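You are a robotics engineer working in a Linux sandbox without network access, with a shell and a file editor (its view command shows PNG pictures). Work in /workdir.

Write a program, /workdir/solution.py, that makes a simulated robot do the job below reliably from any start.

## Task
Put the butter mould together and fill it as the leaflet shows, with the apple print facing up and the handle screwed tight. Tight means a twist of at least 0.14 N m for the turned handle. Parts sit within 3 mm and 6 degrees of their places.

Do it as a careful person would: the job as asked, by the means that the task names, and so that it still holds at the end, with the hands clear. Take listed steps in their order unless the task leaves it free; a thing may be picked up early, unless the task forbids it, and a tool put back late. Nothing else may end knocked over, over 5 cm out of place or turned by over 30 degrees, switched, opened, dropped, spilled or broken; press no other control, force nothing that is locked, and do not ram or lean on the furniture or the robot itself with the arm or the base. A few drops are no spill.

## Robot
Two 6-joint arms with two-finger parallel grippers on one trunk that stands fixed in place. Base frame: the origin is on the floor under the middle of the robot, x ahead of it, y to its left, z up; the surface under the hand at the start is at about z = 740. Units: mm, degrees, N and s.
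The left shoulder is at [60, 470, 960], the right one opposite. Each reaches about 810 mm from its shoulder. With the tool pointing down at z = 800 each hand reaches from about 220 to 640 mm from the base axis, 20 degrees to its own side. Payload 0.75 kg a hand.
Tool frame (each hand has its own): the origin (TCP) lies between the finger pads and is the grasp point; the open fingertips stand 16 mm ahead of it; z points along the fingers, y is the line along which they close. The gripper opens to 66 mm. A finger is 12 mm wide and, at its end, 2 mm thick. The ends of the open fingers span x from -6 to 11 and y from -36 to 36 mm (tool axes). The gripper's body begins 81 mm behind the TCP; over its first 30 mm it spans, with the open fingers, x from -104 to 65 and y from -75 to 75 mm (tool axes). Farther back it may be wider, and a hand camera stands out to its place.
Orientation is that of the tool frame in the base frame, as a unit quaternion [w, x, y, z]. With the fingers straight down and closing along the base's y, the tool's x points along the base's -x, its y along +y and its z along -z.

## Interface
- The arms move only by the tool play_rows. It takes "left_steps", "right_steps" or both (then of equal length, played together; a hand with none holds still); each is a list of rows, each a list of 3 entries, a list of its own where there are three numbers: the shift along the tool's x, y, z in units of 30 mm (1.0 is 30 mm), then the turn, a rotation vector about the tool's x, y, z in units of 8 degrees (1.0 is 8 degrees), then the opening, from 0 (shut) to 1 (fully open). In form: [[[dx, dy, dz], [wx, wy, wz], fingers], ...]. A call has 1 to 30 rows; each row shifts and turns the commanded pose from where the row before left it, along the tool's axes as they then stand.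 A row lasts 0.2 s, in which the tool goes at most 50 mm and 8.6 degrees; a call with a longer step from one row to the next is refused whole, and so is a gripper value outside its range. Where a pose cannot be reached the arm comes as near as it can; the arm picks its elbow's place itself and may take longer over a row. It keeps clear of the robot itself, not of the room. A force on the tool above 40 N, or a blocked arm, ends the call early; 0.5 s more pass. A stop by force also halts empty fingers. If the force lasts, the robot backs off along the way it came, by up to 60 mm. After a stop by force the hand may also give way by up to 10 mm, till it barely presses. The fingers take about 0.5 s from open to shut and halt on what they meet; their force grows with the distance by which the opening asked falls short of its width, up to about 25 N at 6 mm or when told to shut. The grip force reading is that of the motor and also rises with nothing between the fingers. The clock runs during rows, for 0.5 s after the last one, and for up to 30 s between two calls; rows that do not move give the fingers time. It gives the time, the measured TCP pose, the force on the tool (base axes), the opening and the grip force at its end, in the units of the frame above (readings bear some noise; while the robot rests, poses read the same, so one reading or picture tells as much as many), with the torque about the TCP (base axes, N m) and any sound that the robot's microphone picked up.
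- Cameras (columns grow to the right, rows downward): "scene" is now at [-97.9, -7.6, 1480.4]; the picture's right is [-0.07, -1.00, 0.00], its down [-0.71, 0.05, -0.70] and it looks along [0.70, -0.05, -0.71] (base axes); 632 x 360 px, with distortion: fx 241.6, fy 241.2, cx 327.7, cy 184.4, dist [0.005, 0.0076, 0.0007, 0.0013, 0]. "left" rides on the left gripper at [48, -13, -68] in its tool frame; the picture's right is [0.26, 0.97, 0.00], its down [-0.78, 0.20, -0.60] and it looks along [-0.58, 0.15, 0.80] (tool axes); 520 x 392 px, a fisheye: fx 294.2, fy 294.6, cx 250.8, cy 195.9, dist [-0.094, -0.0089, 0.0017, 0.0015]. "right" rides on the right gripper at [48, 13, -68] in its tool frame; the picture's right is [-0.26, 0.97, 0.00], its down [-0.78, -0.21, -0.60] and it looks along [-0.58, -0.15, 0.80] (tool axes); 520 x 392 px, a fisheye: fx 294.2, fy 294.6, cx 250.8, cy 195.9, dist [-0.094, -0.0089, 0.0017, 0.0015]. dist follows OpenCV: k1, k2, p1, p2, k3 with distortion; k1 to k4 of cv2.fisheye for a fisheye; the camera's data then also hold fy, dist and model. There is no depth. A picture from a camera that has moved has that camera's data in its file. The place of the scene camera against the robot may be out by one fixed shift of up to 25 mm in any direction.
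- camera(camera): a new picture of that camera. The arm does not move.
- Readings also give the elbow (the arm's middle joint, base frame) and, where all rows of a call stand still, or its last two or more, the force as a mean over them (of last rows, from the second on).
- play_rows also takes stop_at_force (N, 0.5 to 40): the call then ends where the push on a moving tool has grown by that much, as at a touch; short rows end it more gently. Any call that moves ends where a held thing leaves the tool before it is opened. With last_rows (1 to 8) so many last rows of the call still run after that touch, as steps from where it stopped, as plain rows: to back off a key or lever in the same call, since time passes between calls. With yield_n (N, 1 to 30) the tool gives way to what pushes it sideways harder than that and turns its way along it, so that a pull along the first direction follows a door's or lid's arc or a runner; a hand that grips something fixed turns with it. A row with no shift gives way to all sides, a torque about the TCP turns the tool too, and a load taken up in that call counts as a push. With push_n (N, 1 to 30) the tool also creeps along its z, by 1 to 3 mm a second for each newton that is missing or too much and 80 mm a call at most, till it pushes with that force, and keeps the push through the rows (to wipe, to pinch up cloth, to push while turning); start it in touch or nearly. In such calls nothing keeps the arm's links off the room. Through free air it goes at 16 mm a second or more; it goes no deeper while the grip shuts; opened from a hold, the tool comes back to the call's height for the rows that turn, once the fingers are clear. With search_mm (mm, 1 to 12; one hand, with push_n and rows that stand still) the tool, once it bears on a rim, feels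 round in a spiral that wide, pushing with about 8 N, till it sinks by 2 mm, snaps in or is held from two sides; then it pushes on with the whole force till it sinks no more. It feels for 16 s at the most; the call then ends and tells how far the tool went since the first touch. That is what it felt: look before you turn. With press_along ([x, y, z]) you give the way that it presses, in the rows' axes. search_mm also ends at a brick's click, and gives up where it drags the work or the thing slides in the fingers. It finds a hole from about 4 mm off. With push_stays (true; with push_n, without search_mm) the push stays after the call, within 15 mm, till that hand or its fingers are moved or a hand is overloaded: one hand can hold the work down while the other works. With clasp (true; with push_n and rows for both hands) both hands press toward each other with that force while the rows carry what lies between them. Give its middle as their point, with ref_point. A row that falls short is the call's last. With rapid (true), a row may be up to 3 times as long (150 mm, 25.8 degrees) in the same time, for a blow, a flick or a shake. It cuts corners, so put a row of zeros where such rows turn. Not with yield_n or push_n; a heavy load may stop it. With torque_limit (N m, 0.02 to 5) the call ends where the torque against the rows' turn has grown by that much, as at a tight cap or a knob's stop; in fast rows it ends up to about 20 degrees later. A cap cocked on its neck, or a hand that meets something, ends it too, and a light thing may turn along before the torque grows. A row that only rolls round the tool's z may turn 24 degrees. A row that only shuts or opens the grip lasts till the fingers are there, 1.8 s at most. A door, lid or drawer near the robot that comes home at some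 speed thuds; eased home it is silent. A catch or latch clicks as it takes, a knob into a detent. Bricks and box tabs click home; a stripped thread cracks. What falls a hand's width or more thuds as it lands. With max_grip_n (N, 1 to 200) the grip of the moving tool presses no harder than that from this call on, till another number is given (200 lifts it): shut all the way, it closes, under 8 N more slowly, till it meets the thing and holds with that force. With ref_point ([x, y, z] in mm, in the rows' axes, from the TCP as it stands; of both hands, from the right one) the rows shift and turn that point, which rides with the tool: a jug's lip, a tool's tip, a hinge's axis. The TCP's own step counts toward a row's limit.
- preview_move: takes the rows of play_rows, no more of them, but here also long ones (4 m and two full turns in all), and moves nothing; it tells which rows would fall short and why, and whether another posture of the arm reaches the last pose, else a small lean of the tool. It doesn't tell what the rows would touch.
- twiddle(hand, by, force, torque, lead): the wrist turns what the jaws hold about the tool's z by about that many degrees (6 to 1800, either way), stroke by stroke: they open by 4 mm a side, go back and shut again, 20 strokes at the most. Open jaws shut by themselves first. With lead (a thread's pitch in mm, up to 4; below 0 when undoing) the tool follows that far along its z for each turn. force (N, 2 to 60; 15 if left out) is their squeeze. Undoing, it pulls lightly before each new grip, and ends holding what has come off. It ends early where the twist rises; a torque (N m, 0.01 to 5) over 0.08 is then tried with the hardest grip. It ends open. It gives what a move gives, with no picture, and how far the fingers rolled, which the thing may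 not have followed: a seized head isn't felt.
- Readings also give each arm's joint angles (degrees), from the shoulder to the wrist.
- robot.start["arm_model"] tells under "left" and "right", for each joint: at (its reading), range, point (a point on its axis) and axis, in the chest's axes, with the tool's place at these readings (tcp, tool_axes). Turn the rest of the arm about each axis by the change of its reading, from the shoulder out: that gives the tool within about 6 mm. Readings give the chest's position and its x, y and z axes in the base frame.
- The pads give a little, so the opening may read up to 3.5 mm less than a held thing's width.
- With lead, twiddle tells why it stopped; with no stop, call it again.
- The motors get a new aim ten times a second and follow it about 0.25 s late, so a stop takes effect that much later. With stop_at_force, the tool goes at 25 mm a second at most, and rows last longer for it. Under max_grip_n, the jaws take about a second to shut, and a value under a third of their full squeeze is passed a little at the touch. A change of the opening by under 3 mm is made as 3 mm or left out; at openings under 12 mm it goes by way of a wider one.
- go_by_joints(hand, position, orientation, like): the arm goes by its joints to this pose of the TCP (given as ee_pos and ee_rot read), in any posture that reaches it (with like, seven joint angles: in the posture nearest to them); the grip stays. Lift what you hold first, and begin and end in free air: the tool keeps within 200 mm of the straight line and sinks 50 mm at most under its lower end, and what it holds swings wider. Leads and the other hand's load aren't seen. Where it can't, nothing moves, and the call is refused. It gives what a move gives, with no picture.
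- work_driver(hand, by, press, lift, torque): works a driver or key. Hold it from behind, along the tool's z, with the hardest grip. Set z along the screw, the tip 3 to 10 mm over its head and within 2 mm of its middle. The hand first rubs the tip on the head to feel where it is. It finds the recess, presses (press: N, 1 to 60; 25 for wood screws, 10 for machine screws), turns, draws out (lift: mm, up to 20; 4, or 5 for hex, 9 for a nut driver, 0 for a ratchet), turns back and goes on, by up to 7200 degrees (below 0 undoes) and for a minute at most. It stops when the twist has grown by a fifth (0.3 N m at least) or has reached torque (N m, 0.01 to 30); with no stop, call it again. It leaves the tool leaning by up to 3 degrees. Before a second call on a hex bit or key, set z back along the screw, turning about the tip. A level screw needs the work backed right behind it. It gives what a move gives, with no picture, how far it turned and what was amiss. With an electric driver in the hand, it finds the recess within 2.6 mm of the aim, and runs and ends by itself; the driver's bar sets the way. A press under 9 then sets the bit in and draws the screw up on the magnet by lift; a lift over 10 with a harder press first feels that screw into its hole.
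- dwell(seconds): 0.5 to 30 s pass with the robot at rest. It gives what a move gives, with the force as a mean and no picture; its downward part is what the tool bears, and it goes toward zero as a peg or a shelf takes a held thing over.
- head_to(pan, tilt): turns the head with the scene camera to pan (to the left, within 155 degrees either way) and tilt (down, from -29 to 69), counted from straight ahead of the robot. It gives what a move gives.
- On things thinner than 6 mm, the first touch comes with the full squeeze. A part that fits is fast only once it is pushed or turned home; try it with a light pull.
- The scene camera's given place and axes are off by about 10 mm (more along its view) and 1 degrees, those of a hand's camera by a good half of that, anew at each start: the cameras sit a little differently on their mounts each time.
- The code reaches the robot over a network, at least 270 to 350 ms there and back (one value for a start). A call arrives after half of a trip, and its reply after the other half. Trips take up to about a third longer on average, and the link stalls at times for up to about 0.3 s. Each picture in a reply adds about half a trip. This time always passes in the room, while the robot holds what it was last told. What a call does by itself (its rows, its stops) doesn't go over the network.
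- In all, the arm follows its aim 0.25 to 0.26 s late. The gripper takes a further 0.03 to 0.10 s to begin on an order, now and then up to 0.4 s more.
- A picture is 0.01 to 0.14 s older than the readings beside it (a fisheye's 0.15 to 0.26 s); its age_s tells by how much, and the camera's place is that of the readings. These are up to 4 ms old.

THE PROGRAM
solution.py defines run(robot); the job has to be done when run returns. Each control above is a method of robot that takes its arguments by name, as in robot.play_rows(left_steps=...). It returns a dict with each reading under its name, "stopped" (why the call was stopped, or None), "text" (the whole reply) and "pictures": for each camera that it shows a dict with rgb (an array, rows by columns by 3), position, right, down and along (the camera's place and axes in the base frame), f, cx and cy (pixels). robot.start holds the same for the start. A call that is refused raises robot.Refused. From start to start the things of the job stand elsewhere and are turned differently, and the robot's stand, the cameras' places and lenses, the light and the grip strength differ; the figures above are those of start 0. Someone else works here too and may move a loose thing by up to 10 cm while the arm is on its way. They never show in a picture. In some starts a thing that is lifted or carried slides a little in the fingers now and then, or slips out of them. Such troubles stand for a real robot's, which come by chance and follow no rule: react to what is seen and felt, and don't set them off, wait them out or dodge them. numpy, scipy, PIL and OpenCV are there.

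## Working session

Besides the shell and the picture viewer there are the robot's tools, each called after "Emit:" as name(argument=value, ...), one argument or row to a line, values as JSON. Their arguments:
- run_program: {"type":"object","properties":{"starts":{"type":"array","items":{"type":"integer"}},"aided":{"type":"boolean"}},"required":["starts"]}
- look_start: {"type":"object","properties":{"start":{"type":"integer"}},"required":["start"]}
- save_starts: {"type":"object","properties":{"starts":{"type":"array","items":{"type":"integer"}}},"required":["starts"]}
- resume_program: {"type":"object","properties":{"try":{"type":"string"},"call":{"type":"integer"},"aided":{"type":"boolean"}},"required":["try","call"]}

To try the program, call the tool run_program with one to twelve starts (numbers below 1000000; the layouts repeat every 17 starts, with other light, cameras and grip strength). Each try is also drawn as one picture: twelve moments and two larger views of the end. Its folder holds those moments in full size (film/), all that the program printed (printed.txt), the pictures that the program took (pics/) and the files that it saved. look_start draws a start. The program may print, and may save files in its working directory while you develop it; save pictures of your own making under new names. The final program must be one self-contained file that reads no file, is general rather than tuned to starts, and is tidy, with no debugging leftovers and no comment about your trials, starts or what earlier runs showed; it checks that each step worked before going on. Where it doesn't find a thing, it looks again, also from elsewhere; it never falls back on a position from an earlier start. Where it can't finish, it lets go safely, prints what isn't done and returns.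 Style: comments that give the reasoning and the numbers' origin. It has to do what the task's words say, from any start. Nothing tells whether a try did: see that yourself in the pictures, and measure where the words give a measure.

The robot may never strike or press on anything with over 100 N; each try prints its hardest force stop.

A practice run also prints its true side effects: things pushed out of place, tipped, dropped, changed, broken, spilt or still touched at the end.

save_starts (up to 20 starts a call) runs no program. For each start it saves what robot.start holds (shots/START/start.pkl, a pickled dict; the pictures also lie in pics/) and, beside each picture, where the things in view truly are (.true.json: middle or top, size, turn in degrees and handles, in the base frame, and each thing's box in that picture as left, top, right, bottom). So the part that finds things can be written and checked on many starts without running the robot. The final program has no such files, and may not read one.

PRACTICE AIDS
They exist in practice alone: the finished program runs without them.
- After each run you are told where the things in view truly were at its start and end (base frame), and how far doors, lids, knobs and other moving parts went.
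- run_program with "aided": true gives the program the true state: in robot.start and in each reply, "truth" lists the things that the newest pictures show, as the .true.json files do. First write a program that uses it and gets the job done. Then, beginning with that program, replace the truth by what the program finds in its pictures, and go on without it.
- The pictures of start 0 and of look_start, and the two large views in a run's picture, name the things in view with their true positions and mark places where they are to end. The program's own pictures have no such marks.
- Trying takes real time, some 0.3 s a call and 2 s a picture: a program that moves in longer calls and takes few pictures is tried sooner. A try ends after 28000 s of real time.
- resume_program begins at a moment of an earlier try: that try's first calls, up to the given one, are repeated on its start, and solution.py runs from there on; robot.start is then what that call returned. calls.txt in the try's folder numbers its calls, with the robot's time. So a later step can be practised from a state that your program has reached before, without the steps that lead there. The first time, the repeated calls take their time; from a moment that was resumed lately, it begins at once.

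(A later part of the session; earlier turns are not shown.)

```bash
cd /workdir && cat src/a_geometry.py src/b_shapes.py src/f_arm.py
```

```text
import collections
import contextlib
import functools
import itertools

import cv2
import numpy as np
from scipy.spatial.transform import Rotation

TABLE = 740.0  # height of the work top; all lengths are in mm, all angles in degrees


class Trouble(Exception):
    """A step could not be done as planned."""


# ------------------------------------------------------------------ geometry

def pose(R=None, p=None):
    T = np.eye(4)
    if R is not None:
        T[:3, :3] = R
    if p is not None:
        T[:3, 3] = p
    return T


def inv(T):
    return np.linalg.inv(T)


def turn(x=0.0, y=0.0, z=0.0):
    """The pose turned by the rotation vector (x, y, z)."""
    return pose(cv2.Rodrigues(np.radians([x, y, z], dtype=float))[0])


def shift(x=0.0, y=0.0, z=0.0):
    return pose(None, (x, y, z))


def step(v):
    """The pose given by three shifts and a rotation vector."""
    return shift(*v[:3]) @ turn(*v[3:])


def unstep(T):
    return np.r_[T[:3, 3], Rotation.from_matrix(T[:3, :3]).as_rotvec(degrees=True)]


def apply(T, P):
    return np.asarray(P, float) @ T[:3, :3].T + T[:3, 3]


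def adjoint(T):
    """Takes a small step in the axes of T to the same step in the axes that T is given in."""
    R, A = T[:3, :3], np.zeros((6, 6))
    A[:3, :3] = A[3:, 3:] = R
    A[:3, 3:] = np.radians(np.cross(T[:3, 3], R.T).T)
    return A


def unit(v):
    return v / (np.linalg.norm(v, axis=-1, keepdims=True) + 1e-12)


def heading(v):
    return float(np.degrees(np.arctan2(v[1], v[0])))


def wrap(angle):
    return (angle + 180.0) % 360.0 - 180.0


def flat(x, y, yaw, height=0.0):
    """The pose of a thing that stands level, so high above the table."""
    return shift(x, y, TABLE + height) @ turn(z=yaw)


def ramp(value, low, high):
    return np.clip((value - low) / (high - low), 0.0, 1.0)


DOWN = turn(y=180)  # the tool pointing down, its camera on the side of -x

# ---------------------------------------------------------------- kinematics
# Link lengths and joint ranges are those of robot.start["arm_model"]. The left arm mirrors
# the right one in the signs of its readings only, so both use the same formulae here.

SHOULDER = {"left": np.array([60.0, 470.0, 960.0]), "right": np.array([60.0, -470.0, 960.0])}
UPPER_ARM, FOREARM, WRIST_TO_TCP, ELBOW_KINK = 305.85, 300.0, 199.73, 11.227
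# Inside the ranges, and clear of the straight elbow and the straight wrist.
JOINT_LOW = np.array([-150.0, -90.0, 20.0, -120.0, 12.0, -172.0])
JOINT_HIGH = np.array([150.0, 69.5, 160.0, 120.0, 124.0, 172.0])
JOINT_MARGIN = np.array([30.0, 15.0, 35.0, 30.0, 25.0, 25.0])  # nearer to a limit than this, work gets awkward


def chain(side, q):
    """The tool's pose, and a point and the direction of each joint's axis."""
    waist = shift(*SHOULDER[side]) @ turn(z=q[0])
    elbow = waist @ turn(y=q[1] + ELBOW_KINK) @ shift(z=UPPER_ARM)
    wrist = elbow @ turn(y=q[2] - ELBOW_KINK) @ shift(z=FOREARM) @ turn(z=q[3])
    tool = wrist @ turn(y=q[4]) @ turn(z=q[5]) @ shift(z=WRIST_TO_TCP)
    points = np.array([T[:3, 3] for T in (waist, waist, elbow, wrist, wrist, wrist)])
    axes = np.array([waist[:3, 2], waist[:3, 1], waist[:3, 1], wrist[:3, 2], wrist[:3, 1], tool[:3, 2]])
    return tool, points, axes


def solve_joints(side, T):
    """Joint angles (elbow up) for one tool pose or a stack of them; too far gives a straight elbow."""
    R = T[..., :3, :3]
    w = T[..., :3, 3] - WRIST_TO_TCP * R[..., 2] - SHOULDER[side]
    waist = np.arctan2(w[..., 1], w[..., 0])
    bend = np.arccos(np.clip(((w * w).sum(-1) - UPPER_ARM ** 2 - FOREARM ** 2) / (2 * UPPER_ARM * FOREARM), -1, 1))
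    lean = (np.arctan2(np.hypot(w[..., 0], w[..., 1]), w[..., 2])
            - np.arctan2(FOREARM * np.sin(bend), UPPER_ARM + FOREARM * np.cos(bend)))
    x, y, z = np.moveaxis(R, (-2, -1), (0, 1))  # the tool's axes are turned back into the forearm's
    x, y = np.cos(waist) * x + np.sin(waist) * y, np.cos(waist) * y - np.sin(waist) * x
    x, z = np.cos(lean + bend) * x - np.sin(lean + bend) * z, np.cos(lean + bend) * z + np.sin(lean + bend) * x
    q = np.stack([waist, lean, bend, np.arctan2(y[2], x[2]), np.arccos(np.clip(z[2], -1, 1)), np.arctan2(z[1], -z[0])], -1)
    return np.degrees(q) + [0, -ELBOW_KINK, ELBOW_KINK, 0, 0, 0]


def joint_room(q):
    """How far the tightest joint is from its limit, in margins; below zero the pose is out of reach."""
    return (np.minimum(q - JOINT_LOW, JOINT_HIGH - q) / JOINT_MARGIN).min(-1)


# -------------------------------------------------------------------- shapes

class Shape:
    """A solid made of boxes (x0, x1, y0, y1, z0, z1) and turned pieces (x, y, [(z, radius), ...]).

    It keeps points along its edges, each with the edge's direction and the normals of the two
    faces that meet there. Rings (x, y, z, radius) are circles that show on a top face.
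    chamfer(x, y, z) gives the size of the chamfer on the outer edge at that place.
    """

    def __init__(self, colour, boxes=(), turned=(), rings=(), chamfer=lambda x, y, z: 0.0):
        self.colour = colour
        self.boxes = np.array([[b[0::2], b[1::2]] for b in boxes], float).reshape(-1, 2, 3)
        self.turned = [(np.array([x, y], float), np.array(profile, float)) for x, y, profile in turned]
        blocks = [[[*(c - p[:, 1].max()), p[0, 0]], [*(c + p[:, 1].max()), p[-1, 0]]] for c, p in self.turned]
        self.blocks = np.concatenate([self.boxes, np.reshape(blocks, (-1, 2, 3))])
        self.low, self.high = self.blocks[:, 0].min(0), self.blocks[:, 1].max(0)
        self.middle, self.radius = (self.low + self.high) / 2, np.linalg.norm(self.high - self.low) / 2
        edges = [e for box in self.boxes for e in self._box_edges(box, chamfer)]
        for centre, profile in self.turned:
            line = np.vstack([[profile[0, 0], 0], profile, [profile[-1, 0], 0]])
            normals = unit(np.diff(line, axis=0)[:, ::-1] * [-1, 1])
            edges += [self._ring(*centre, z, r, a, b) for (z, r), a, b in zip(profile, normals, normals[1:])]
        edges += [self._ring(*ring, (1, 0), (1, 0)) for ring in rings]
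        self.edge = np.concatenate([np.full(len(e[0]), i) for i, e in enumerate(edges)])
        self.points, self.along, self.face_a, self.face_b, self.convex = map(np.concatenate, zip(*edges))
        self.skin = self._skin()

    def _box_edges(self, box, chamfer):
        signs = np.array([(1, 1), (1, -1), (-1, 1), (-1, -1)])
        for axis, i, j in itertools.product(range(3), (0, 1), (0, 1)):
            d, u, v = np.roll(np.eye(3), -axis, axis=0)
            length = (box[1] - box[0]) @ d - 2
            n = int(length / 3.7) + 1
            P = np.outer(box[0] @ d + 1 + length * (np.arange(n) + 0.5) / n, d) + box[i] * u + box[j] * v
            # Of the four quarters round a real edge, one (convex) or three (concave) are solid.
            solid = np.stack([self._in_boxes(P + 0.2 * (s * u + t * v)) for s, t in signs], 1)
            P, solid = P[solid.sum(1) % 2 == 1], solid[solid.sum(1) % 2 == 1]
            convex = solid.sum(1) == 1
            out = np.where(convex[:, None], -signs[solid.argmax(1)], signs[solid.argmin(1)])
            a, b, d, size = out[:, :1] * u, out[:, 1:] * v, np.tile(d, (len(P), 1)), (chamfer(*P.T) * convex)[:, None]
            cut, slant = size[:, 0] > 0, unit(a + b)
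            yield P - size * b, d, a, np.where(cut[:, None], slant, b), convex
            yield [column[cut] for column in (P - size * a, d, slant, b, convex)]

    @staticmethod
    def _ring(x, y, z, radius, normal_a, normal_b):
        n = 24 if radius > 8 else 12
        angle = np.arange(n) * 2 * np.pi / n
        out, up = np.c_[np.cos(angle), np.sin(angle), np.zeros(n)], np.array([0.0, 0.0, 1.0])
        a, b = (rise * up + outward * out for rise, outward in (normal_a, normal_b))
        return [x, y, z] + radius * out, np.cross(up, out), a, b, np.ones(n, bool)

    def _in_boxes(self, P):
        return ((P[:, None] > self.boxes[:, 0]) & (P[:, None] < self.boxes[:, 1])).all(2).any(1)

    def _skin(self):
        """Points spread through the solid, a little under its surface, for colour and clearance tests."""
        grids = [np.stack(np.meshgrid(*(np.linspace(a + 2, b - 2, int((b - a) / 12) + 2) for a, b in box.T)), -1)
                 for box in self.boxes]
        for centre, profile in self.turned:
            for z in np.linspace(profile[0, 0] + 2, profile[-1, 0] - 2, 5):
                grids.append(self._ring(*centre, z, np.interp(z, *profile.T) - 2, (0, 1), (0, 1))[0])
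        return np.vstack([g.reshape(-1, 3) for g in grids])

    def outline(self, eye):
        """Edge points that face the eye: place, direction, outward direction (on the silhouette), edge number."""
        view = eye - self.points
        sees_a, sees_b = (self.face_a * view).sum(1) > 0, (self.face_b * view).sum(1) > 0
        out = unit(np.cross(self.along, view))
        out *= (np.sign((out * (self.face_a + self.face_b)).sum(1)) * (sees_a != sees_b))[:, None]
        keep = np.where(self.convex, sees_a | sees_b, sees_a & sees_b)
        keep &= (sees_a != sees_b) | (self.colour != "butter")  # the butter is rounded and shows its outline only
        parts = [(self.points[keep], self.along[keep], out[keep], self.edge[keep])]
        for centre, profile in self.turned:
            for (z0, r0), (z1, r1) in zip(profile, profile[1:]):
                slope, t = (r1 - r0) / (z1 - z0), np.array([[0.2], [0.5], [0.8]])
                grazing = (r0 + slope * (eye[2] - z0)) / np.linalg.norm(eye[:2] - centre)
                for sign in (1, -1) if abs(grazing) < 1 else ():
                    angle = np.radians(heading(eye[:2] - centre)) + sign * np.arccos(grazing)
                    u = np.array([np.cos(angle), np.sin(angle)])
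                    parts.append((np.c_[centre + (r0 + (r1 - r0) * t) * u, z0 + (z1 - z0) * t],
                                  np.tile(unit(np.r_[slope * u, 1]), (3, 1)), np.tile(unit(np.r_[u, -slope]), (3, 1)),
                                  np.full(3, self.edge[-1] + len(parts))))
        return [np.concatenate(column) for column in zip(*parts)]

    def hides(self, eye, P):
        """Which of the points lie behind the solid, seen from the eye."""
        far = np.linalg.norm(P - eye, axis=1)
        ray = (P - eye) / far[:, None] + 1e-9
        thin = 0.2  # lets the solid's own silhouette through
        a, b = ((corner - eye) / ray[:, None] for corner in (self.blocks[:, 0] + thin, self.blocks[:, 1] - thin))
        enter, leave = np.minimum(a, b).max(2), np.minimum(np.maximum(a, b).min(2), far[:, None] - 2.5)
        hit = (enter < leave) & (leave > 0)
        for k, (centre, profile) in enumerate(self.turned, len(self.boxes)):
            i = np.nonzero(hit[:, k])[0]
            Q = eye + ray[i] * np.linspace(enter[i, k], leave[i, k], 16)[..., None]
            inside = np.linalg.norm(Q[..., :2] - centre, axis=-1) < np.interp(Q[..., 2], *profile.T) - 0.3
            hit[i, k] = inside.any(0)
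        return hit.any(1)

    def distance(self, P):
        """Distance of each point from the solid, below zero inside it."""
        d = np.maximum(self.blocks[:, 0] - P[..., None, :], P[..., None, :] - self.blocks[:, 1])
        return (np.linalg.norm(np.maximum(d, 0), axis=-1) + np.minimum(d.max(-1), 0)).min(-1)


def both(*boxes, axis):
    """The boxes and their mirror images along x (axis 0) or y (axis 1)."""
    i = 2 * axis
    return [c for b in boxes for c in (b, (*b[:i], -b[i + 1], -b[i], *b[i + 2:]))]


def rack(length, width, slot, gap):
    """A plate with two slots, each between two rails."""
    rails = [(-length, length, y - 3, y + 3, 8, 18.7) for y in (slot - gap - 3, slot + gap + 3)]
    return Shape("grey", [(-length, length, -width, width, 0, 8)] + both(*rails, axis=1))


# Sizes measured in close pictures. Each origin is the middle of the part's foot; the bottom
# edges are eased, so they show 1 mm above it. A side's grooves face its +y.
SHAPES = {
    "base": Shape("wood", [(-108, 108, -61.7, 61.7, 1, 13.7), (-89.3, 89.3, -29.1, 29.1, 13.7, 23.3)]
                  + both((-89.3, 89.3, 42.5, 61.7, 13.7, 23.3), axis=1) + both((89.3, 108, -61.7, 61.7, 13.7, 23.3), axis=0),
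                  [(x, 0, [(23.3, 3.8), (31.7, 3.8), (33, 2.5)]) for x in (-39.1, 39.1)],
                  chamfer=lambda x, y, z: 0.8 * (abs(x) < 100) * (abs(y) < 50) * (z > 23)),
    "print": Shape("wood", [(-50.1, 50.1, -28.6, 28.6, 1, 12.3)], rings=[(x, 0, 12.3, 5.0) for x in (-39, 39)]),
    "side": Shape("wood", [(-51.25, 51.25, -6, 6, 1, 76)]
                  + both((51.25, 62.5, -6, 2.05, 1, 76), (62.5, 68.7, -6, 6, 1, 76), (68.7, 80, -6, 6, 1, 69.1),
                         (80, 88.2, -6, 6, 1, 76), axis=0),
                  chamfer=lambda x, y, z: 1.1 * (z > 75.5) * np.where(abs(x) < 50, y > 5.6, (abs(y) < 5.6) * (abs(abs(x) - 74) < 8))),
    "end": Shape("wood", [(-5, 5, -33, 33, 1, 65.5)]),
    "clamp": Shape("wood", [(-5, 5, -42.6, 42.6, 18.2, 36.4)] + both((-5, 5, 42.6, 52.2, 1, 36.4), axis=1),
                   chamfer=lambda x, y, z: 1.5 * (z > 36) * (abs(x) > 4.4)),
    "butter": Shape("butter", [(-48.8, 48.8, -26.9, 26.9, 0, 44)], chamfer=lambda x, y, z: 1.6),
    "press": Shape("wood", [(-50.3, 50.3, -28.3, 28.3, 1, 15.5)], [(0, 0, [(15.5, 3.8), (29.2, 3.8), (30, 3)])]),
    "handle": Shape("wood", turned=[(0, 0, [(0, 12.8), (4, 12.8), (10, 9.9), (14.7, 9.9), (22.4, 16.7), (36.9, 16.7), (42, 10.1)])]),
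    "slate": Shape("grey", [(-65, 65, -42, 42, 0, 7)]),
    "long rack": rack(70, 44, 28.2, 7.3),
    "short rack": rack(30, 41, 26.3, 6.3),
}


class Fingers:
    """The two fingers at one opening, as the hand's own camera sees them (measured in its pictures)."""

    colour = "dark"
    middle, radius = np.zeros(3), 40.0
    # Corners of one finger: x, distance outward from the pad's face, z.
    TIP = [(-1.3, -0.1, 16.0), (8.3, 0.0, 16.2), (8.3, 1.9, 16.4), (-1.3, 1.9, 16.0)]
    WAIST = [(-17.5, 4.2, -30.0), (15.0, 4.2, -30.0), (17.8, 21.5, -30.0), (-17.5, 21.5, -30.0)]
    ROOT = [(-32.0, 8.0, -72.0), (24.0, 8.0, -72.0), (26.0, 40.0, -72.0), (-32.0, 40.0, -72.0)]

    def __init__(self, width):
        self.width = width
        self.corners = [(np.array([self.TIP, self.WAIST, self.ROOT]) + [0, width / 2, 0]) * [1, s, 1] for s in (1, -1)]
        self.skin = np.vstack([np.linspace(tip.mean(0), waist.mean(0), 12)[1:] for tip, waist, _ in self.corners])

    def outline(self, eye):
        parts = []
        for tip, waist, _ in self.corners:
            for a, b, n in ((tip[0], waist[0], 16), (tip[0], tip[1], 3), (tip[2], (tip[2] + 2 * waist[2]) / 3, 16)):
                P = np.linspace(a, b, n + 3)[2:-1]
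                out = unit(np.cross(b - a, eye - P))
                out *= np.sign((out * (P - (tip.mean(0) + waist.mean(0)) / 2)).sum(1))[:, None]
                parts.append((P, np.tile(unit(b - a), (n, 1)), out, np.full(n, len(parts))))
        return [np.concatenate(column) for column in zip(*parts)]

    def hulls(self):
        """Points along the edges of each finger's two convex pieces."""
        return [np.linspace(c[i], c[i + 1], 6).reshape(-1, 3) for c in self.corners for i in (0, 1)]


# -------------------------------------------------------------------- motion

def read_pose(reply, side):
    w, x, y, z = reply[side + "_ee_rot"]
    return pose(Rotation.from_quat([x, y, z, w]).as_matrix(), reply[side + "_ee_pos"])


def between(A, B, n):
    """n poses on the straight way from A to B, the last one B."""
    turning = unstep(inv(A) @ B)[3:]
    return np.array([pose((A @ turn(*turning * t))[:3, :3], A[:3, 3] + t * (B - A)[:3, 3]) for t in np.arange(1, n + 1) / n])


class Arm(Linkage):
    """Drives one arm to true poses.

    Friction lets each joint rest anywhere within a band round its command, which is up to 10 mm at
    the tool. A shake of the command as wide as that band hardly moves the arm but takes it to the
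    band's middle, to about 0.4 mm. What then still lacks (sag, load) is learnt and added.
    """

    BAND = np.array([0.3, 0.9, 0.9, 0.6, 0.6, 0.6])
    PHASE = np.array([1, 0, 2, 3, 0, 1])  # in rows, four to a shake; chosen so that the joints do not add up
    SAG = np.array([0.0, -0.4, 0.0, 0.0, 0.0, 0.0])  # what the command has to add against the arm's weight

    def __init__(self, world, robot, side):
        self.robot, self.command = robot, read_pose(robot.start, side)
        super().__init__(world, side, solve_joints(side, self.command))
        self.opening, self.width = 66.0, robot.start[side + "_gripper_width"]
        self.bias, self.adrift = self.SAG.copy(), False  # adrift: the robot's command is known only roughly
        self.parked, self.held, self.grip = False, None, None

    def pose(self):
        return self.tool.pose()

    def call(self, control, **options):
        """Runs one of the robot's controls. Returns why it ended early, if it did."""
        reply = getattr(self.robot, control)(**options)
        for arm in self.world.arms:
            arm.moved_to(solve_joints(arm.side, read_pose(reply, arm.side)))
            arm.width = reply[arm.side + "_gripper_width"]
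        self.reply = reply
        why = reply["stopped"] or next((key for key in reply if "out of reach" in key), None)
        if why or control == "twiddle" or "push_n" in options:
            self.command, self.adrift = read_pose(reply, self.side), "the commanded pose is now the measured" not in str(why)
        return why

    def play(self, commands, **options):
        """Plays a list of commanded poses as rows."""
        rows = []
        for target in commands:
            v = unstep(inv(self.command) @ target)
            n = int(max(np.linalg.norm(v[:3]) / 48, np.linalg.norm(v[3:]) / 8.4)) + 1  # a row's limits
            for T in between(self.command, target, n):
                v, self.command = unstep(inv(self.command) @ T), T
                rows.append([(v[:3] / 30).tolist(), (v[3:] / 8).tolist(), self.opening / 66])
        for i in range(0, len(rows), 30):
            why = self.call("play_rows", **{self.side + "_steps": rows[i:i + 30]}, **options)
            if why:
                raise Trouble(why)

    def follow(self, path):
        self.play([chain(self.side, q)[0] for q in np.clip(path + self.bias, JOINT_LOW - 4, JOINT_HIGH + 0.3)])

    def sweep(self, corners):
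        """Goes through joint readings at an even pace (mm a row), easing in and out, since jerks read as forces."""
        corners, pace = [self.q, *corners], 16.0 if self.held else 30.0
        fine = np.vstack([[self.q]] + [np.linspace(a, b, 13)[1:] for a, b in zip(corners, corners[1:])])
        tips = np.array([chain(self.side, q)[0][:3, 3] for q in fine])
        rows = np.maximum(np.linalg.norm(np.diff(tips, axis=0), axis=1) / pace,
                          (np.abs(np.diff(fine, axis=0)) / [4, 4, 4, 6, 6, 7]).max(1))
        rows = np.r_[0, np.cumsum(rows + 1e-9)]
        n = int(rows[-1]) + 3
        ease = np.minimum(np.minimum(np.arange(1, n + 1), np.arange(n, 0, -1)), 2.5)
        path = np.array([np.interp(np.cumsum(ease) / ease.sum() * rows[-1], rows, c) for c in fine.T]).T
        self.follow(path + 0.7 * self.BAND * np.clip(np.diff(path, axis=0, prepend=[self.q]) * 5, -1, 1))

    def line(self, T, pace=4.0, start=None):
        """Goes straight to a true pose, so many mm a row, under a shake that dies away there. Returns what the joints lack."""
        start = self.pose() if start is None else start
        v = unstep(inv(start) @ T)
        poses = between(start, T, int(max(np.linalg.norm(v[:3]) / pace, np.linalg.norm(v[3:]) / (0.5 * pace))) + 2)
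        path = self.joints_for(np.array([*poses, *[T] * 10]))
        if joint_room(path).min() < -0.1:
            raise Trouble(f"the {self.side} arm cannot reach")
        k = np.arange(len(path))[:, None]
        self.follow(path + self.BAND * np.minimum((len(path) - 1 - k) / 12, 1) * np.cos((k + self.PHASE) * np.pi / 2))
        return path[-1] - self.q

    def settle(self, T, within=1.5, tries=3):
        """Goes straight to a pose in free air and corrects until it is that near (twice as much in height)."""
        for _ in range(tries):
            self.bias += 0.8 * np.clip(self.line(T), -2.5, 2.5)  # not all of it: the shake has its own scatter
            if self.adrift:
                self.command, self.bias, self.adrift = chain(self.side, self.q + self.SAG)[0], self.SAG.copy(), False
            if np.linalg.norm((self.pose() - T)[:3, 3] * [1, 1, 0.5]) < within:
                break

    def feel_in(self, force, width):
        """Presses down and feels round in a spiral until the held part sinks into its place."""
        why = self.call("play_rows", **{self.side + "_steps": [[[0, 0, 0], [0, 0, 0], self.opening / 66]] * 5},
                        push_n=force, search_mm=width, press_along=(-self.command[2, :3]).tolist())
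        note("feel", why)

    def set_opening(self, width, **options):
        self.opening = float(np.clip(width, 0, 66))
        self.play([self.command] * 3, **options)

    def picture(self, mask=True):
        picture = Picture(self.robot.camera(camera=self.side)["pictures"][self.side], self)
        if mask:
            self.world.mask_robot(picture)
        return picture
```

```bash
cd /workdir && cat src/c_vision.py src/d_world.py
```

```text
# ------------------------------------------------------------------ pictures

class Picture:
    """One camera picture with its lens model and the colour maps that the search works on."""

    def __init__(self, data, arm=None):
        self.arm, self.joints = arm, arm and arm.q.copy()
        self.focal, self.centre = np.array([data["f"], data["fy"]]), np.array([data["cx"], data["cy"]])
        self.lens, self.fisheye = data["dist"], data["model"] == "fisheye"
        self.rgb = cv2.GaussianBlur(np.asarray(data["rgb"], np.float32), (0, 0), 0.6)
        self.size = np.array(self.rgb.shape[1::-1])
        self.blocked = self.rgb.max(2) < 6  # the black corners of a fisheye; the robot is added later
        r, g, b = cv2.split(self.rgb)
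        # Warmth is counted from the blue table's own, which takes out the colour cast: then slate
        # shows 0.12, the racks 0.19, wood and butter over 0.28. Green tells butter from wood.
        warmth, green = (r - b) / (r + b + 20), (g - b) / np.maximum(r - b, 10)
        blue = warmth[warmth < -0.04]
        warmth = warmth - (np.median(blue) if blue.size > 0.03 * r.size else -0.11)
        table, warm, yellow = 1 - ramp(warmth, 0.03, 0.08), ramp(warmth, 0.17, 0.3), ramp(green, 0.57, 0.68)
        bright = self.rgb.max(2) / np.percentile(self.rgb.max(2), 75)
        self.maps = {"wood": warm * (1 - yellow), "butter": warm * yellow, "table": table,
                     "grey": (1 - table) * (1 - ramp(warmth, 0.22, 0.34)),
                     "dark": (1 - warm) * (1 - ramp(bright, 0.4, 0.65)), "shade": np.log(self.rgb.mean(2) + 12) * 3}
        self.slopes = {}

    def project(self, P):
        """Pixels of points given in the camera's axes (OpenCV's two lens models)."""
        k, xy = self.lens, P[..., :2]
        if self.fisheye:
            r = np.hypot(P[..., 0], P[..., 1]) + 1e-9
            angle = np.minimum(np.arctan2(r, P[..., 2]), 1.4)
            xy = xy * (angle * np.polyval([*k[3::-1], 1], angle ** 2) / r)[..., None]
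        else:
            xy = xy / np.maximum(P[..., 2:], 1.0)
            r = np.minimum((xy * xy).sum(-1, keepdims=True), 9.0)
            xy = xy * (1 + r * (k[0] + r * k[1]) + 2 * (xy @ [k[3], k[2]])[..., None]) + r * [k[3], k[2]]
        return xy * self.focal + self.centre

    def sample(self, image, uv, outside=0.0):
        """The image's values at pixels of shape (..., n, 2)."""
        grid = uv.reshape(-1, uv.shape[-2], 2).astype(np.float32)
        values = cv2.remap(image, grid, None, cv2.INTER_LINEAR, borderValue=(outside,) * 4)
        return values.reshape(uv.shape[:-1] + image.shape[2:])

    def clear(self, uv):
        """Which pixels lie well inside the picture and are not covered by the robot."""
        i = np.clip(uv, 0, self.size - 1).astype(int)
        return ((uv > 5) & (uv < self.size - 6)).all(-1) & ~self.blocked[i[..., 1], i[..., 0]]

    def slope(self, name, blur):
        """Gradient of a colour map, scaled so that a full step gives 1 at any blur."""
        if (name, blur) not in self.slopes:
            gy, gx = np.gradient(cv2.GaussianBlur(self.maps[name].astype(np.float32), (0, 0), blur))
            self.slopes[name, blur] = np.dstack([gx, gy]) * np.float32(2.5 * np.hypot(blur, 0.8))
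        return self.slopes[name, blur]

    def find_edges(self, uv, normal, spread):
        """How far along each normal the likeliest edge lies, in pixels, and how sure it is (0 to 1)."""
        k = np.arange(-int(2.5 * spread) - 2.5, int(2.5 * spread) + 2.6, 0.5)
        lines = uv[:, None] + k[:, None] * normal[:, None]
        along = (normal[:, ::-1] * [1, -1])[:, None]
        colours = sum(self.sample(self.rgb, lines + j * along) for j in (-1.5, -0.5, 0.5, 1.5)) / 4
        change = np.linalg.norm(colours[:, 3:] - colours[:, :-3], axis=2)
        contrast = change / (np.linalg.norm(colours[:, 3:] + colours[:, :-3], axis=2) / 2 + 30)
        before, here, after, contrast, k = change[:, :-2], change[:, 1:-1], change[:, 2:], contrast[:, 1:-1], k[2:-3] + 0.25
        sure = (here >= before) & (here > after) & (contrast > 0.025)  # 2.5 % is above the grain
        sure = sure * contrast ** 2 / (contrast ** 2 + 0.06 ** 2)
        best = np.arange(len(uv)), (sure * np.exp(-0.5 * (k / spread) ** 2)).argmax(1)
        between = 0.25 * (before - after)[best] / np.minimum((before - 2 * here + after)[best], -1e-6)
        return k[best[1]] + np.clip(between, -0.25, 0.25), sure[best]


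class Sighting:
    """The edges of a shape that a picture should show when the shape has pose T in the camera's axes."""

    def __init__(self, picture, shape, T, others=()):
        self.picture, self.shape = picture, shape
        columns = shape.outline(inv(T)[:3, 3])
        P = apply(T, np.vstack([columns[0], shape.skin]))
        seen = picture.clear(picture.project(P)) & (P[:, 2] > 0.35 * np.linalg.norm(P, axis=1))
        n = len(columns[0])
        for other, U in others:
            i = np.nonzero(seen[:n] if other is shape and U is T else seen)[0]
            seen[i] = ~other.hides(inv(U)[:3, 3], apply(inv(U), P[i]))
        self.points, self.along, self.out, self.edge = (c[seen[:n]] for c in columns)
        self.skin, self.in_view = shape.skin[seen[n:]], seen[n:].mean()

    def linearise(self, T):
        """Pixels and normals of the edge points, and how the pixels move with a small step of T."""
        P, R, project = apply(T, self.points), T[:3, :3], self.picture.project
        uv = project(P)
        move = np.stack([(project(P + 0.01 * R[:, i]) - uv) / 0.01 for i in range(3)], -1)
        normal = unit(np.einsum("nij,nj->ni", move, self.along))[:, ::-1] * [1, -1]
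        normal *= np.where(np.einsum("ni,nij,nj->n", normal, move, self.out) < 0, -1, 1)[:, None]
        return uv, normal, np.concatenate([move, np.radians(np.cross(self.points[:, None], move))], -1)

    def search(self, T, cov, random):
        """The step from T, drawn from its covariance, that lays the edges best on the picture's."""
        picture, colour = self.picture, self.shape.colour
        values, vectors = np.linalg.eigh(cov)
        root, x = vectors * np.sqrt(np.maximum(values, 0)), np.zeros(6)
        pick = random.permutation(len(self.points))[:160]
        rim = self.out[pick].any(1)
        _, normal, J = (c[pick] for c in self.linearise(T))
        spread = np.sqrt(((J @ root) ** 2).sum((1, 2)).mean())
        draws = random.normal(size=(int(np.clip(150 * spread, 300, 2500)), 6)) * 1.2
        for blur in [b for b in (8, 4, 2) if b < 0.6 * spread] + [2, 1, 1, 1]:
            steps = draws @ root.T
            R = Rotation.from_rotvec(steps[:, 3:], degrees=True).as_matrix()
            uv = picture.project(apply(T, self.points[pick] @ R.transpose(0, 2, 1) + steps[:, None, :3]))
            # Across the silhouette the part's colour has to end; inner edges only change in shade.
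            score = np.clip(-(picture.sample(picture.slope(colour, blur), uv) * normal).sum(-1), -0.3, 0.8) * rim
            if blur <= 2:
                score = score + 0.6 * np.tanh(np.abs((picture.sample(picture.slope("shade", blur), uv) * normal).sum(-1)) * 2)
            elite = draws[np.argsort(0.004 * (draws ** 2).sum(1) - score.mean(1))[:20]]
            x = root @ elite[0]
            scatter = (random.normal(size=(280, 20)) @ (elite - elite.mean(0))) / 7
            draws = np.vstack([elite, elite[random.integers(10, size=280)] + scatter
                               + random.normal(size=(280, 6)) * 0.3 * blur / max(spread, 1)])
        return x

    def refine(self, T, cov, x):
        """Gauss-Newton from step x. Gives the step, the picture's information on it and the share of edges found."""
        for spread in (2.0, 1.4, 1.0, 1.0):
            uv, normal, J = self.linearise(T @ step(x))
            J = np.einsum("ni,nij->nj", normal, J)
            offset, sure = self.picture.find_edges(uv, normal, spread)
            offset, previous = offset + J @ x, x
            for _ in range(3):
                miss = offset - J @ x
                weight = sure / (1 + (miss / (0.6 * spread)) ** 2) ** 2 * np.where(self.out.any(1), 1.0, 0.5)
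                # An edge's points share its error (about 0.3 pixel), so a long edge counts little more than a short one.
                weight /= 0.3 ** 2 * (2 + 0.5 * np.bincount(self.edge, weight)[self.edge])
                information, pull = J.T @ (J * weight[:, None]), J.T @ (weight * offset)
                x = cov @ np.linalg.solve(np.eye(6) + information @ cov, pull)
        found = np.minimum(2 * sure, 1) * (np.abs(offset - J @ x) < 1.1)
        share = np.average(found, weights=np.where(self.out.any(1), 1.0, 0.5))
        return x, information, pull, share * ramp(self.colour_share(T @ step(x)), 0.2, 0.7)

    def colour_share(self, T):
        """The share of the part's surface that shows its colour."""
        uv = self.picture.project(apply(T, self.skin))
        return self.picture.sample(self.picture.maps[self.shape.colour], uv[None]).mean() if len(uv) else 1.0


# ----------------------------------------------------------------- estimator
# The arms read several degrees off, and the fits leave about a millimetre of play. So one Kalman
# filter carries everything that is uncertain: each arm's joint offsets, each camera's mount and
# each part's pose, as a tree of frames. Every picture corrects all of them together.

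class Frame:
    """A pose relative to a parent frame (None: the room), with six uncertain numbers."""

    def __init__(self, world, parent, local, sigma):
        self.world, self.parent, self.local = world, parent, local
        self.slot = slice(len(world.cov), len(world.cov) + 6)
        world.frames.append(self)
        world.cov = np.pad(world.cov, (0, 6))
        world.cov[self.slot, self.slot] = np.diag(np.square(sigma))

    def pose(self):
        return self.local if self.parent is None else self.parent.pose() @ self.local

    def own_motion(self):
        return adjoint(self.pose())

    def motion(self):
        """How this frame moves in the room with each of the filter's numbers."""
        G = np.zeros((6, len(self.world.cov))) if self.parent is None else self.parent.motion()
        G[:, self.slot] = self.own_motion()
        return G

    def relative(self, other):
        """How this frame moves against another (None: the room), in its own axes."""
        return adjoint(inv(self.pose())) @ (self.motion() - (0 if other is None else other.motion()))

    def correct(self, x):
        self.local = self.local @ step(x)

    def loosen(self, sigma, keep=1.0, axes=None):
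        """Adds uncertainty along the given axes (a pose in the room); keep is the share of the old error that stays."""
        A = np.eye(6) if axes is None else adjoint(inv(self.pose()) @ axes)
        F, cov = A @ np.diag(np.ones(6) * keep) @ np.linalg.inv(A), self.world.cov
        cov[self.slot] = F @ cov[self.slot]
        cov[:, self.slot] = cov[:, self.slot] @ F.T
        cov[self.slot, self.slot] += A @ np.diag(np.square(sigma)) @ A.T

    def set_pose(self, T):
        self.local = T if self.parent is None else inv(self.parent.pose()) @ T

    def attach(self, parent):
        """From now on this frame moves with another one."""
        T, F = self.pose(), np.eye(len(self.world.cov))
        F[self.slot] = self.relative(parent)
        self.world.cov = F @ self.world.cov @ F.T
        self.parent = parent
        self.set_pose(T)

    def rides_on(self, other):
        return self is other or (self.parent is not None and self.parent.rides_on(other))

    def group(self):
        """The bodies that move with this frame, itself first if it is one."""
        return sorted((b for b in self.world.bodies if b.rides_on(self)), key=lambda b: b is not self)


class Joints(Frame):
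    """The end of an arm; its uncertain numbers are the offsets of the six joint readings."""

    def __init__(self, world, parent, side, q):
        super().__init__(world, parent, chain(side, q)[0], [1.0, 1.5, 1.5, 2.0, 2.0, 2.5])
        self.side, self.q, self.offset = side, q, np.zeros(6)

    def own_motion(self):
        _, points, axes = chain(self.side, self.q + self.offset)
        return adjoint(self.parent.pose()) @ np.vstack([np.radians(np.cross(points, axes)).T, axes.T])

    def correct(self, x):
        self.offset = self.offset + x
        self.local = chain(self.side, self.q + self.offset)[0]


class Body(Frame):
    def __init__(self, world, kind, parent, local, sigma):
        super().__init__(world, parent, local, sigma)
        self.kind, self.shape, self.home = kind, SHAPES[kind], self.pose()
        world.bodies.append(self)

    def middle(self):
        return apply(self.pose(), self.shape.middle)

    def root(self):
        """The rack or the base that this body stands in; else the body itself."""
        return self.parent if isinstance(self.parent, Body) else self


class Linkage:
    """The frames of one arm: its foot, its joints, the tool and the camera on it."""

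    # The cameras' nominal mounts, from the poses that come with their pictures.
    MOUNT = {"left": (47.362, -12.531, -67.542, -31.157, -23.953, 72.406),
             "right": (47.593, 12.637, -68.495, -25.668, -33.379, 100.801)}
    DRIFT = np.array([0.5, 0.5, 0.5, 0.15, 0.15, 0.15])  # what fixed joint offsets leave unexplained

    def __init__(self, world, side, q):
        self.world, self.side, self.width = world, side, 66.0
        self.foot = Frame(world, None, np.eye(4), [1.0, 1.0, 1.0, 0.05, 0.05, 0.05])
        self.joints = Joints(world, self.foot, side, q)
        self.tool = Frame(world, self.joints, np.eye(4), self.DRIFT)
        self.camera = Frame(world, self.tool, step(self.MOUNT[side]), [5, 5, 5, 0.4, 0.4, 0.4])
        world.arms.append(self)

    @property
    def q(self):
        return self.joints.q

    @property
    def other(self):
        return self.world.arms[self is self.world.arms[0]]

    def moved_to(self, q):
        """Takes new joint readings. The unexplained part of the error is forgotten over some 25 degrees of travel."""
        keep = np.exp(-np.linalg.norm((q - self.q) * [1, 1, 1, 0.5, 0.5, 0.5]) / 25 - 0.01)
        self.joints.q = q
        self.joints.correct(np.zeros(6))
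        self.tool.local = step(keep * unstep(self.tool.local))
        self.tool.loosen(self.DRIFT * np.sqrt(1 - keep ** 2), keep)

    def joints_for(self, T):
        """The readings at which the tool truly has pose T (or each pose of a stack)."""
        return solve_joints(self.side, inv(self.foot.local) @ T @ inv(self.tool.local)) - self.joints.offset

    def pose_at(self, q):
        """The tool's true pose at the readings q."""
        return self.foot.local @ chain(self.side, q + self.joints.offset)[0] @ self.tool.local

    def hulls(self):
        """The arm as convex clouds of points in the room."""
        T, points = self.tool.pose(), chain(self.side, self.q)[1]
        palm = np.array([(x, y, z) for x in (-60, 0, 70) for y in (-75, 0, 75) for z in (-81, -130)])
        ball = 55 * np.vstack([np.eye(3), -np.eye(3)])
        links = [(points[0], points[2]), (points[2], points[3]), (points[3], apply(T, (0, 0, -120)))]
        return ([apply(T, h) for h in Fingers(self.width).hulls()],
                [apply(T, palm)] + [(np.linspace(a, b, 5)[:, None] + ball).reshape(-1, 3) for a, b in links])


class World:
    def __init__(self):
        self.cov, self.frames, self.bodies, self.arms = np.zeros((0, 0)), [], [], []
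        self.random = np.random.default_rng(0)
        self.scene_camera = None
        self.relief = np.zeros(GRID.shape[:2])  # heights of unknown things on the table

    def save(self):
        return self.cov.copy(), list(self.bodies), [(f, dict(f.__dict__)) for f in self.frames]

    def restore(self, saved):
        self.cov, self.bodies, self.frames = saved[0].copy(), list(saved[1]), [f for f, _ in saved[2]]
        for frame, state in saved[2]:
            frame.__dict__.update(state)

    def camera_of(self, picture):
        """The picture's camera, with its arm set back to where it was at the time."""
        if picture.arm is None:
            return self.scene_camera
        if not np.array_equal(picture.arm.q, picture.joints):
            picture.arm.moved_to(picture.joints)
        return picture.arm.camera

    @contextlib.contextmanager
    def reviewing(self):
        """Old pictures set the arms back; this brings them up to date afterwards."""
        now = [arm.q for arm in self.arms]
        yield
        for arm, q in zip(self.arms, now):
            arm.moved_to(q)

    def mask_robot(self, picture):
        to_camera, mask = inv(self.camera_of(picture).pose()), picture.blocked.astype(np.uint8)
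        for arm in self.arms:
            fingers, rest = arm.hulls()
            for hull in fingers if arm is picture.arm else fingers + rest:
                P = apply(to_camera, hull)
                P = P[P[:, 2] > -0.2 * np.linalg.norm(P, axis=1)] if arm is picture.arm else P[P[:, 2] > 20]
                if len(P) > 2:
                    cv2.fillConvexPoly(mask, cv2.convexHull(picture.project(P).round().astype(np.int32)), 1)
        picture.blocked = cv2.dilate(mask, cv2.getStructuringElement(cv2.MORPH_ELLIPSE, (9, 9))) > 0

    def absorb(self, H, information, pull):
        """The Kalman update for a measurement of the six numbers H x, given in information form."""
        gain = self.cov @ H.T @ np.linalg.inv(np.eye(6) + information @ H @ self.cov @ H.T)
        x = gain @ pull
        cov = self.cov - gain @ information @ H @ self.cov
        self.cov = (cov + cov.T) / 2
        for frame in self.frames:
            frame.correct(x[frame.slot])

    def sighting(self, picture, shape, T, ignore=()):
        """What the picture should show of a shape at T (camera's axes), among the known bodies."""
        to_camera, others = inv(self.camera_of(picture).pose()), [(shape, T)]
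        here = apply(T, shape.middle)
        for body in self.bodies:
            U = to_camera @ body.pose()
            there = apply(U, body.shape.middle)
            apart = np.arccos(np.clip(unit(here) @ unit(there), -1, 1))
            if body not in ignore and apart < 1.6 * (shape.radius / np.linalg.norm(here) + body.shape.radius / np.linalg.norm(there)):
                others.append((body.shape, U))
        return Sighting(picture, shape, T, others)

    def match(self, picture, frame, sight, least=0.55):
        """Fits a frame's shape to the picture and, if it fits, corrects the filter.

        sight(T) gives the Sighting for a pose. Returns the share of edges found; None if too little is in view.
        """
        camera = self.camera_of(picture)
        T, H = inv(camera.pose()) @ frame.pose(), frame.relative(camera)
        cov, seen, x = H @ self.cov @ H.T, sight(T), np.zeros(6)
        if len(seen.points) < 20:
            return None
        _, normal, J = seen.linearise(T)
        spread = np.sqrt(np.einsum("nij,jk,nik->n", J, cov, J).mean())  # in pixels
        wide = spread > 5  # a wide search can mistake one edge for another unless most of the shape is in view
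        starts = [(seen, x)] if spread < 12 else []
        if spread > 1.2 and (not wide or seen.in_view >= 0.5):
            x = seen.search(T, cov, self.random)
            starts.append((sight(T @ step(x)), x))
        fits = [seen.refine(T, cov, x) for seen, x in starts if len(seen.points) >= 20]
        if not fits:
            return None
        x, information, pull, share = max(fits, key=lambda fit: fit[3])
        if wide:
            if seen.in_view < 0.5 and share < 0.8:
                return None
            least = max(least, 0.7)
        if share >= least:
            self.absorb(H, information, pull)
            if np.abs(x).max() > 1.5:
                # A large correction is not linear in the filter's numbers: make the rest of it as well.
                H = frame.relative(camera)
                rest = unstep(inv(inv(camera.pose()) @ frame.pose()) @ T @ step(x))
                x = self.cov @ H.T @ np.linalg.solve(H @ self.cov @ H.T + 1e-6 * np.eye(6), rest)
                for f in self.frames:
                    f.correct(x[f.slot])
        return share if share >= least else 0.0 if seen.in_view > 0.25 else None

    def see(self, picture, body, least=0.55):
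        return self.match(picture, body, lambda T: self.sighting(picture, body.shape, T, [body]), least)

    def observe(self, picture, first=(), skip=None):
        """Matches all bodies near enough to be measured, the largest in the picture first."""
        eye = self.camera_of(picture).pose()[:3, 3]
        size = {b: b.shape.radius / np.linalg.norm(b.middle() - eye) for b in self.bodies}
        near = [b for b in self.bodies if np.linalg.norm(b.middle() - eye) < 520 and b not in (*first, skip)]
        return {b: self.see(picture, b) for b in [*first, *sorted(near, key=size.get, reverse=True)]}
```

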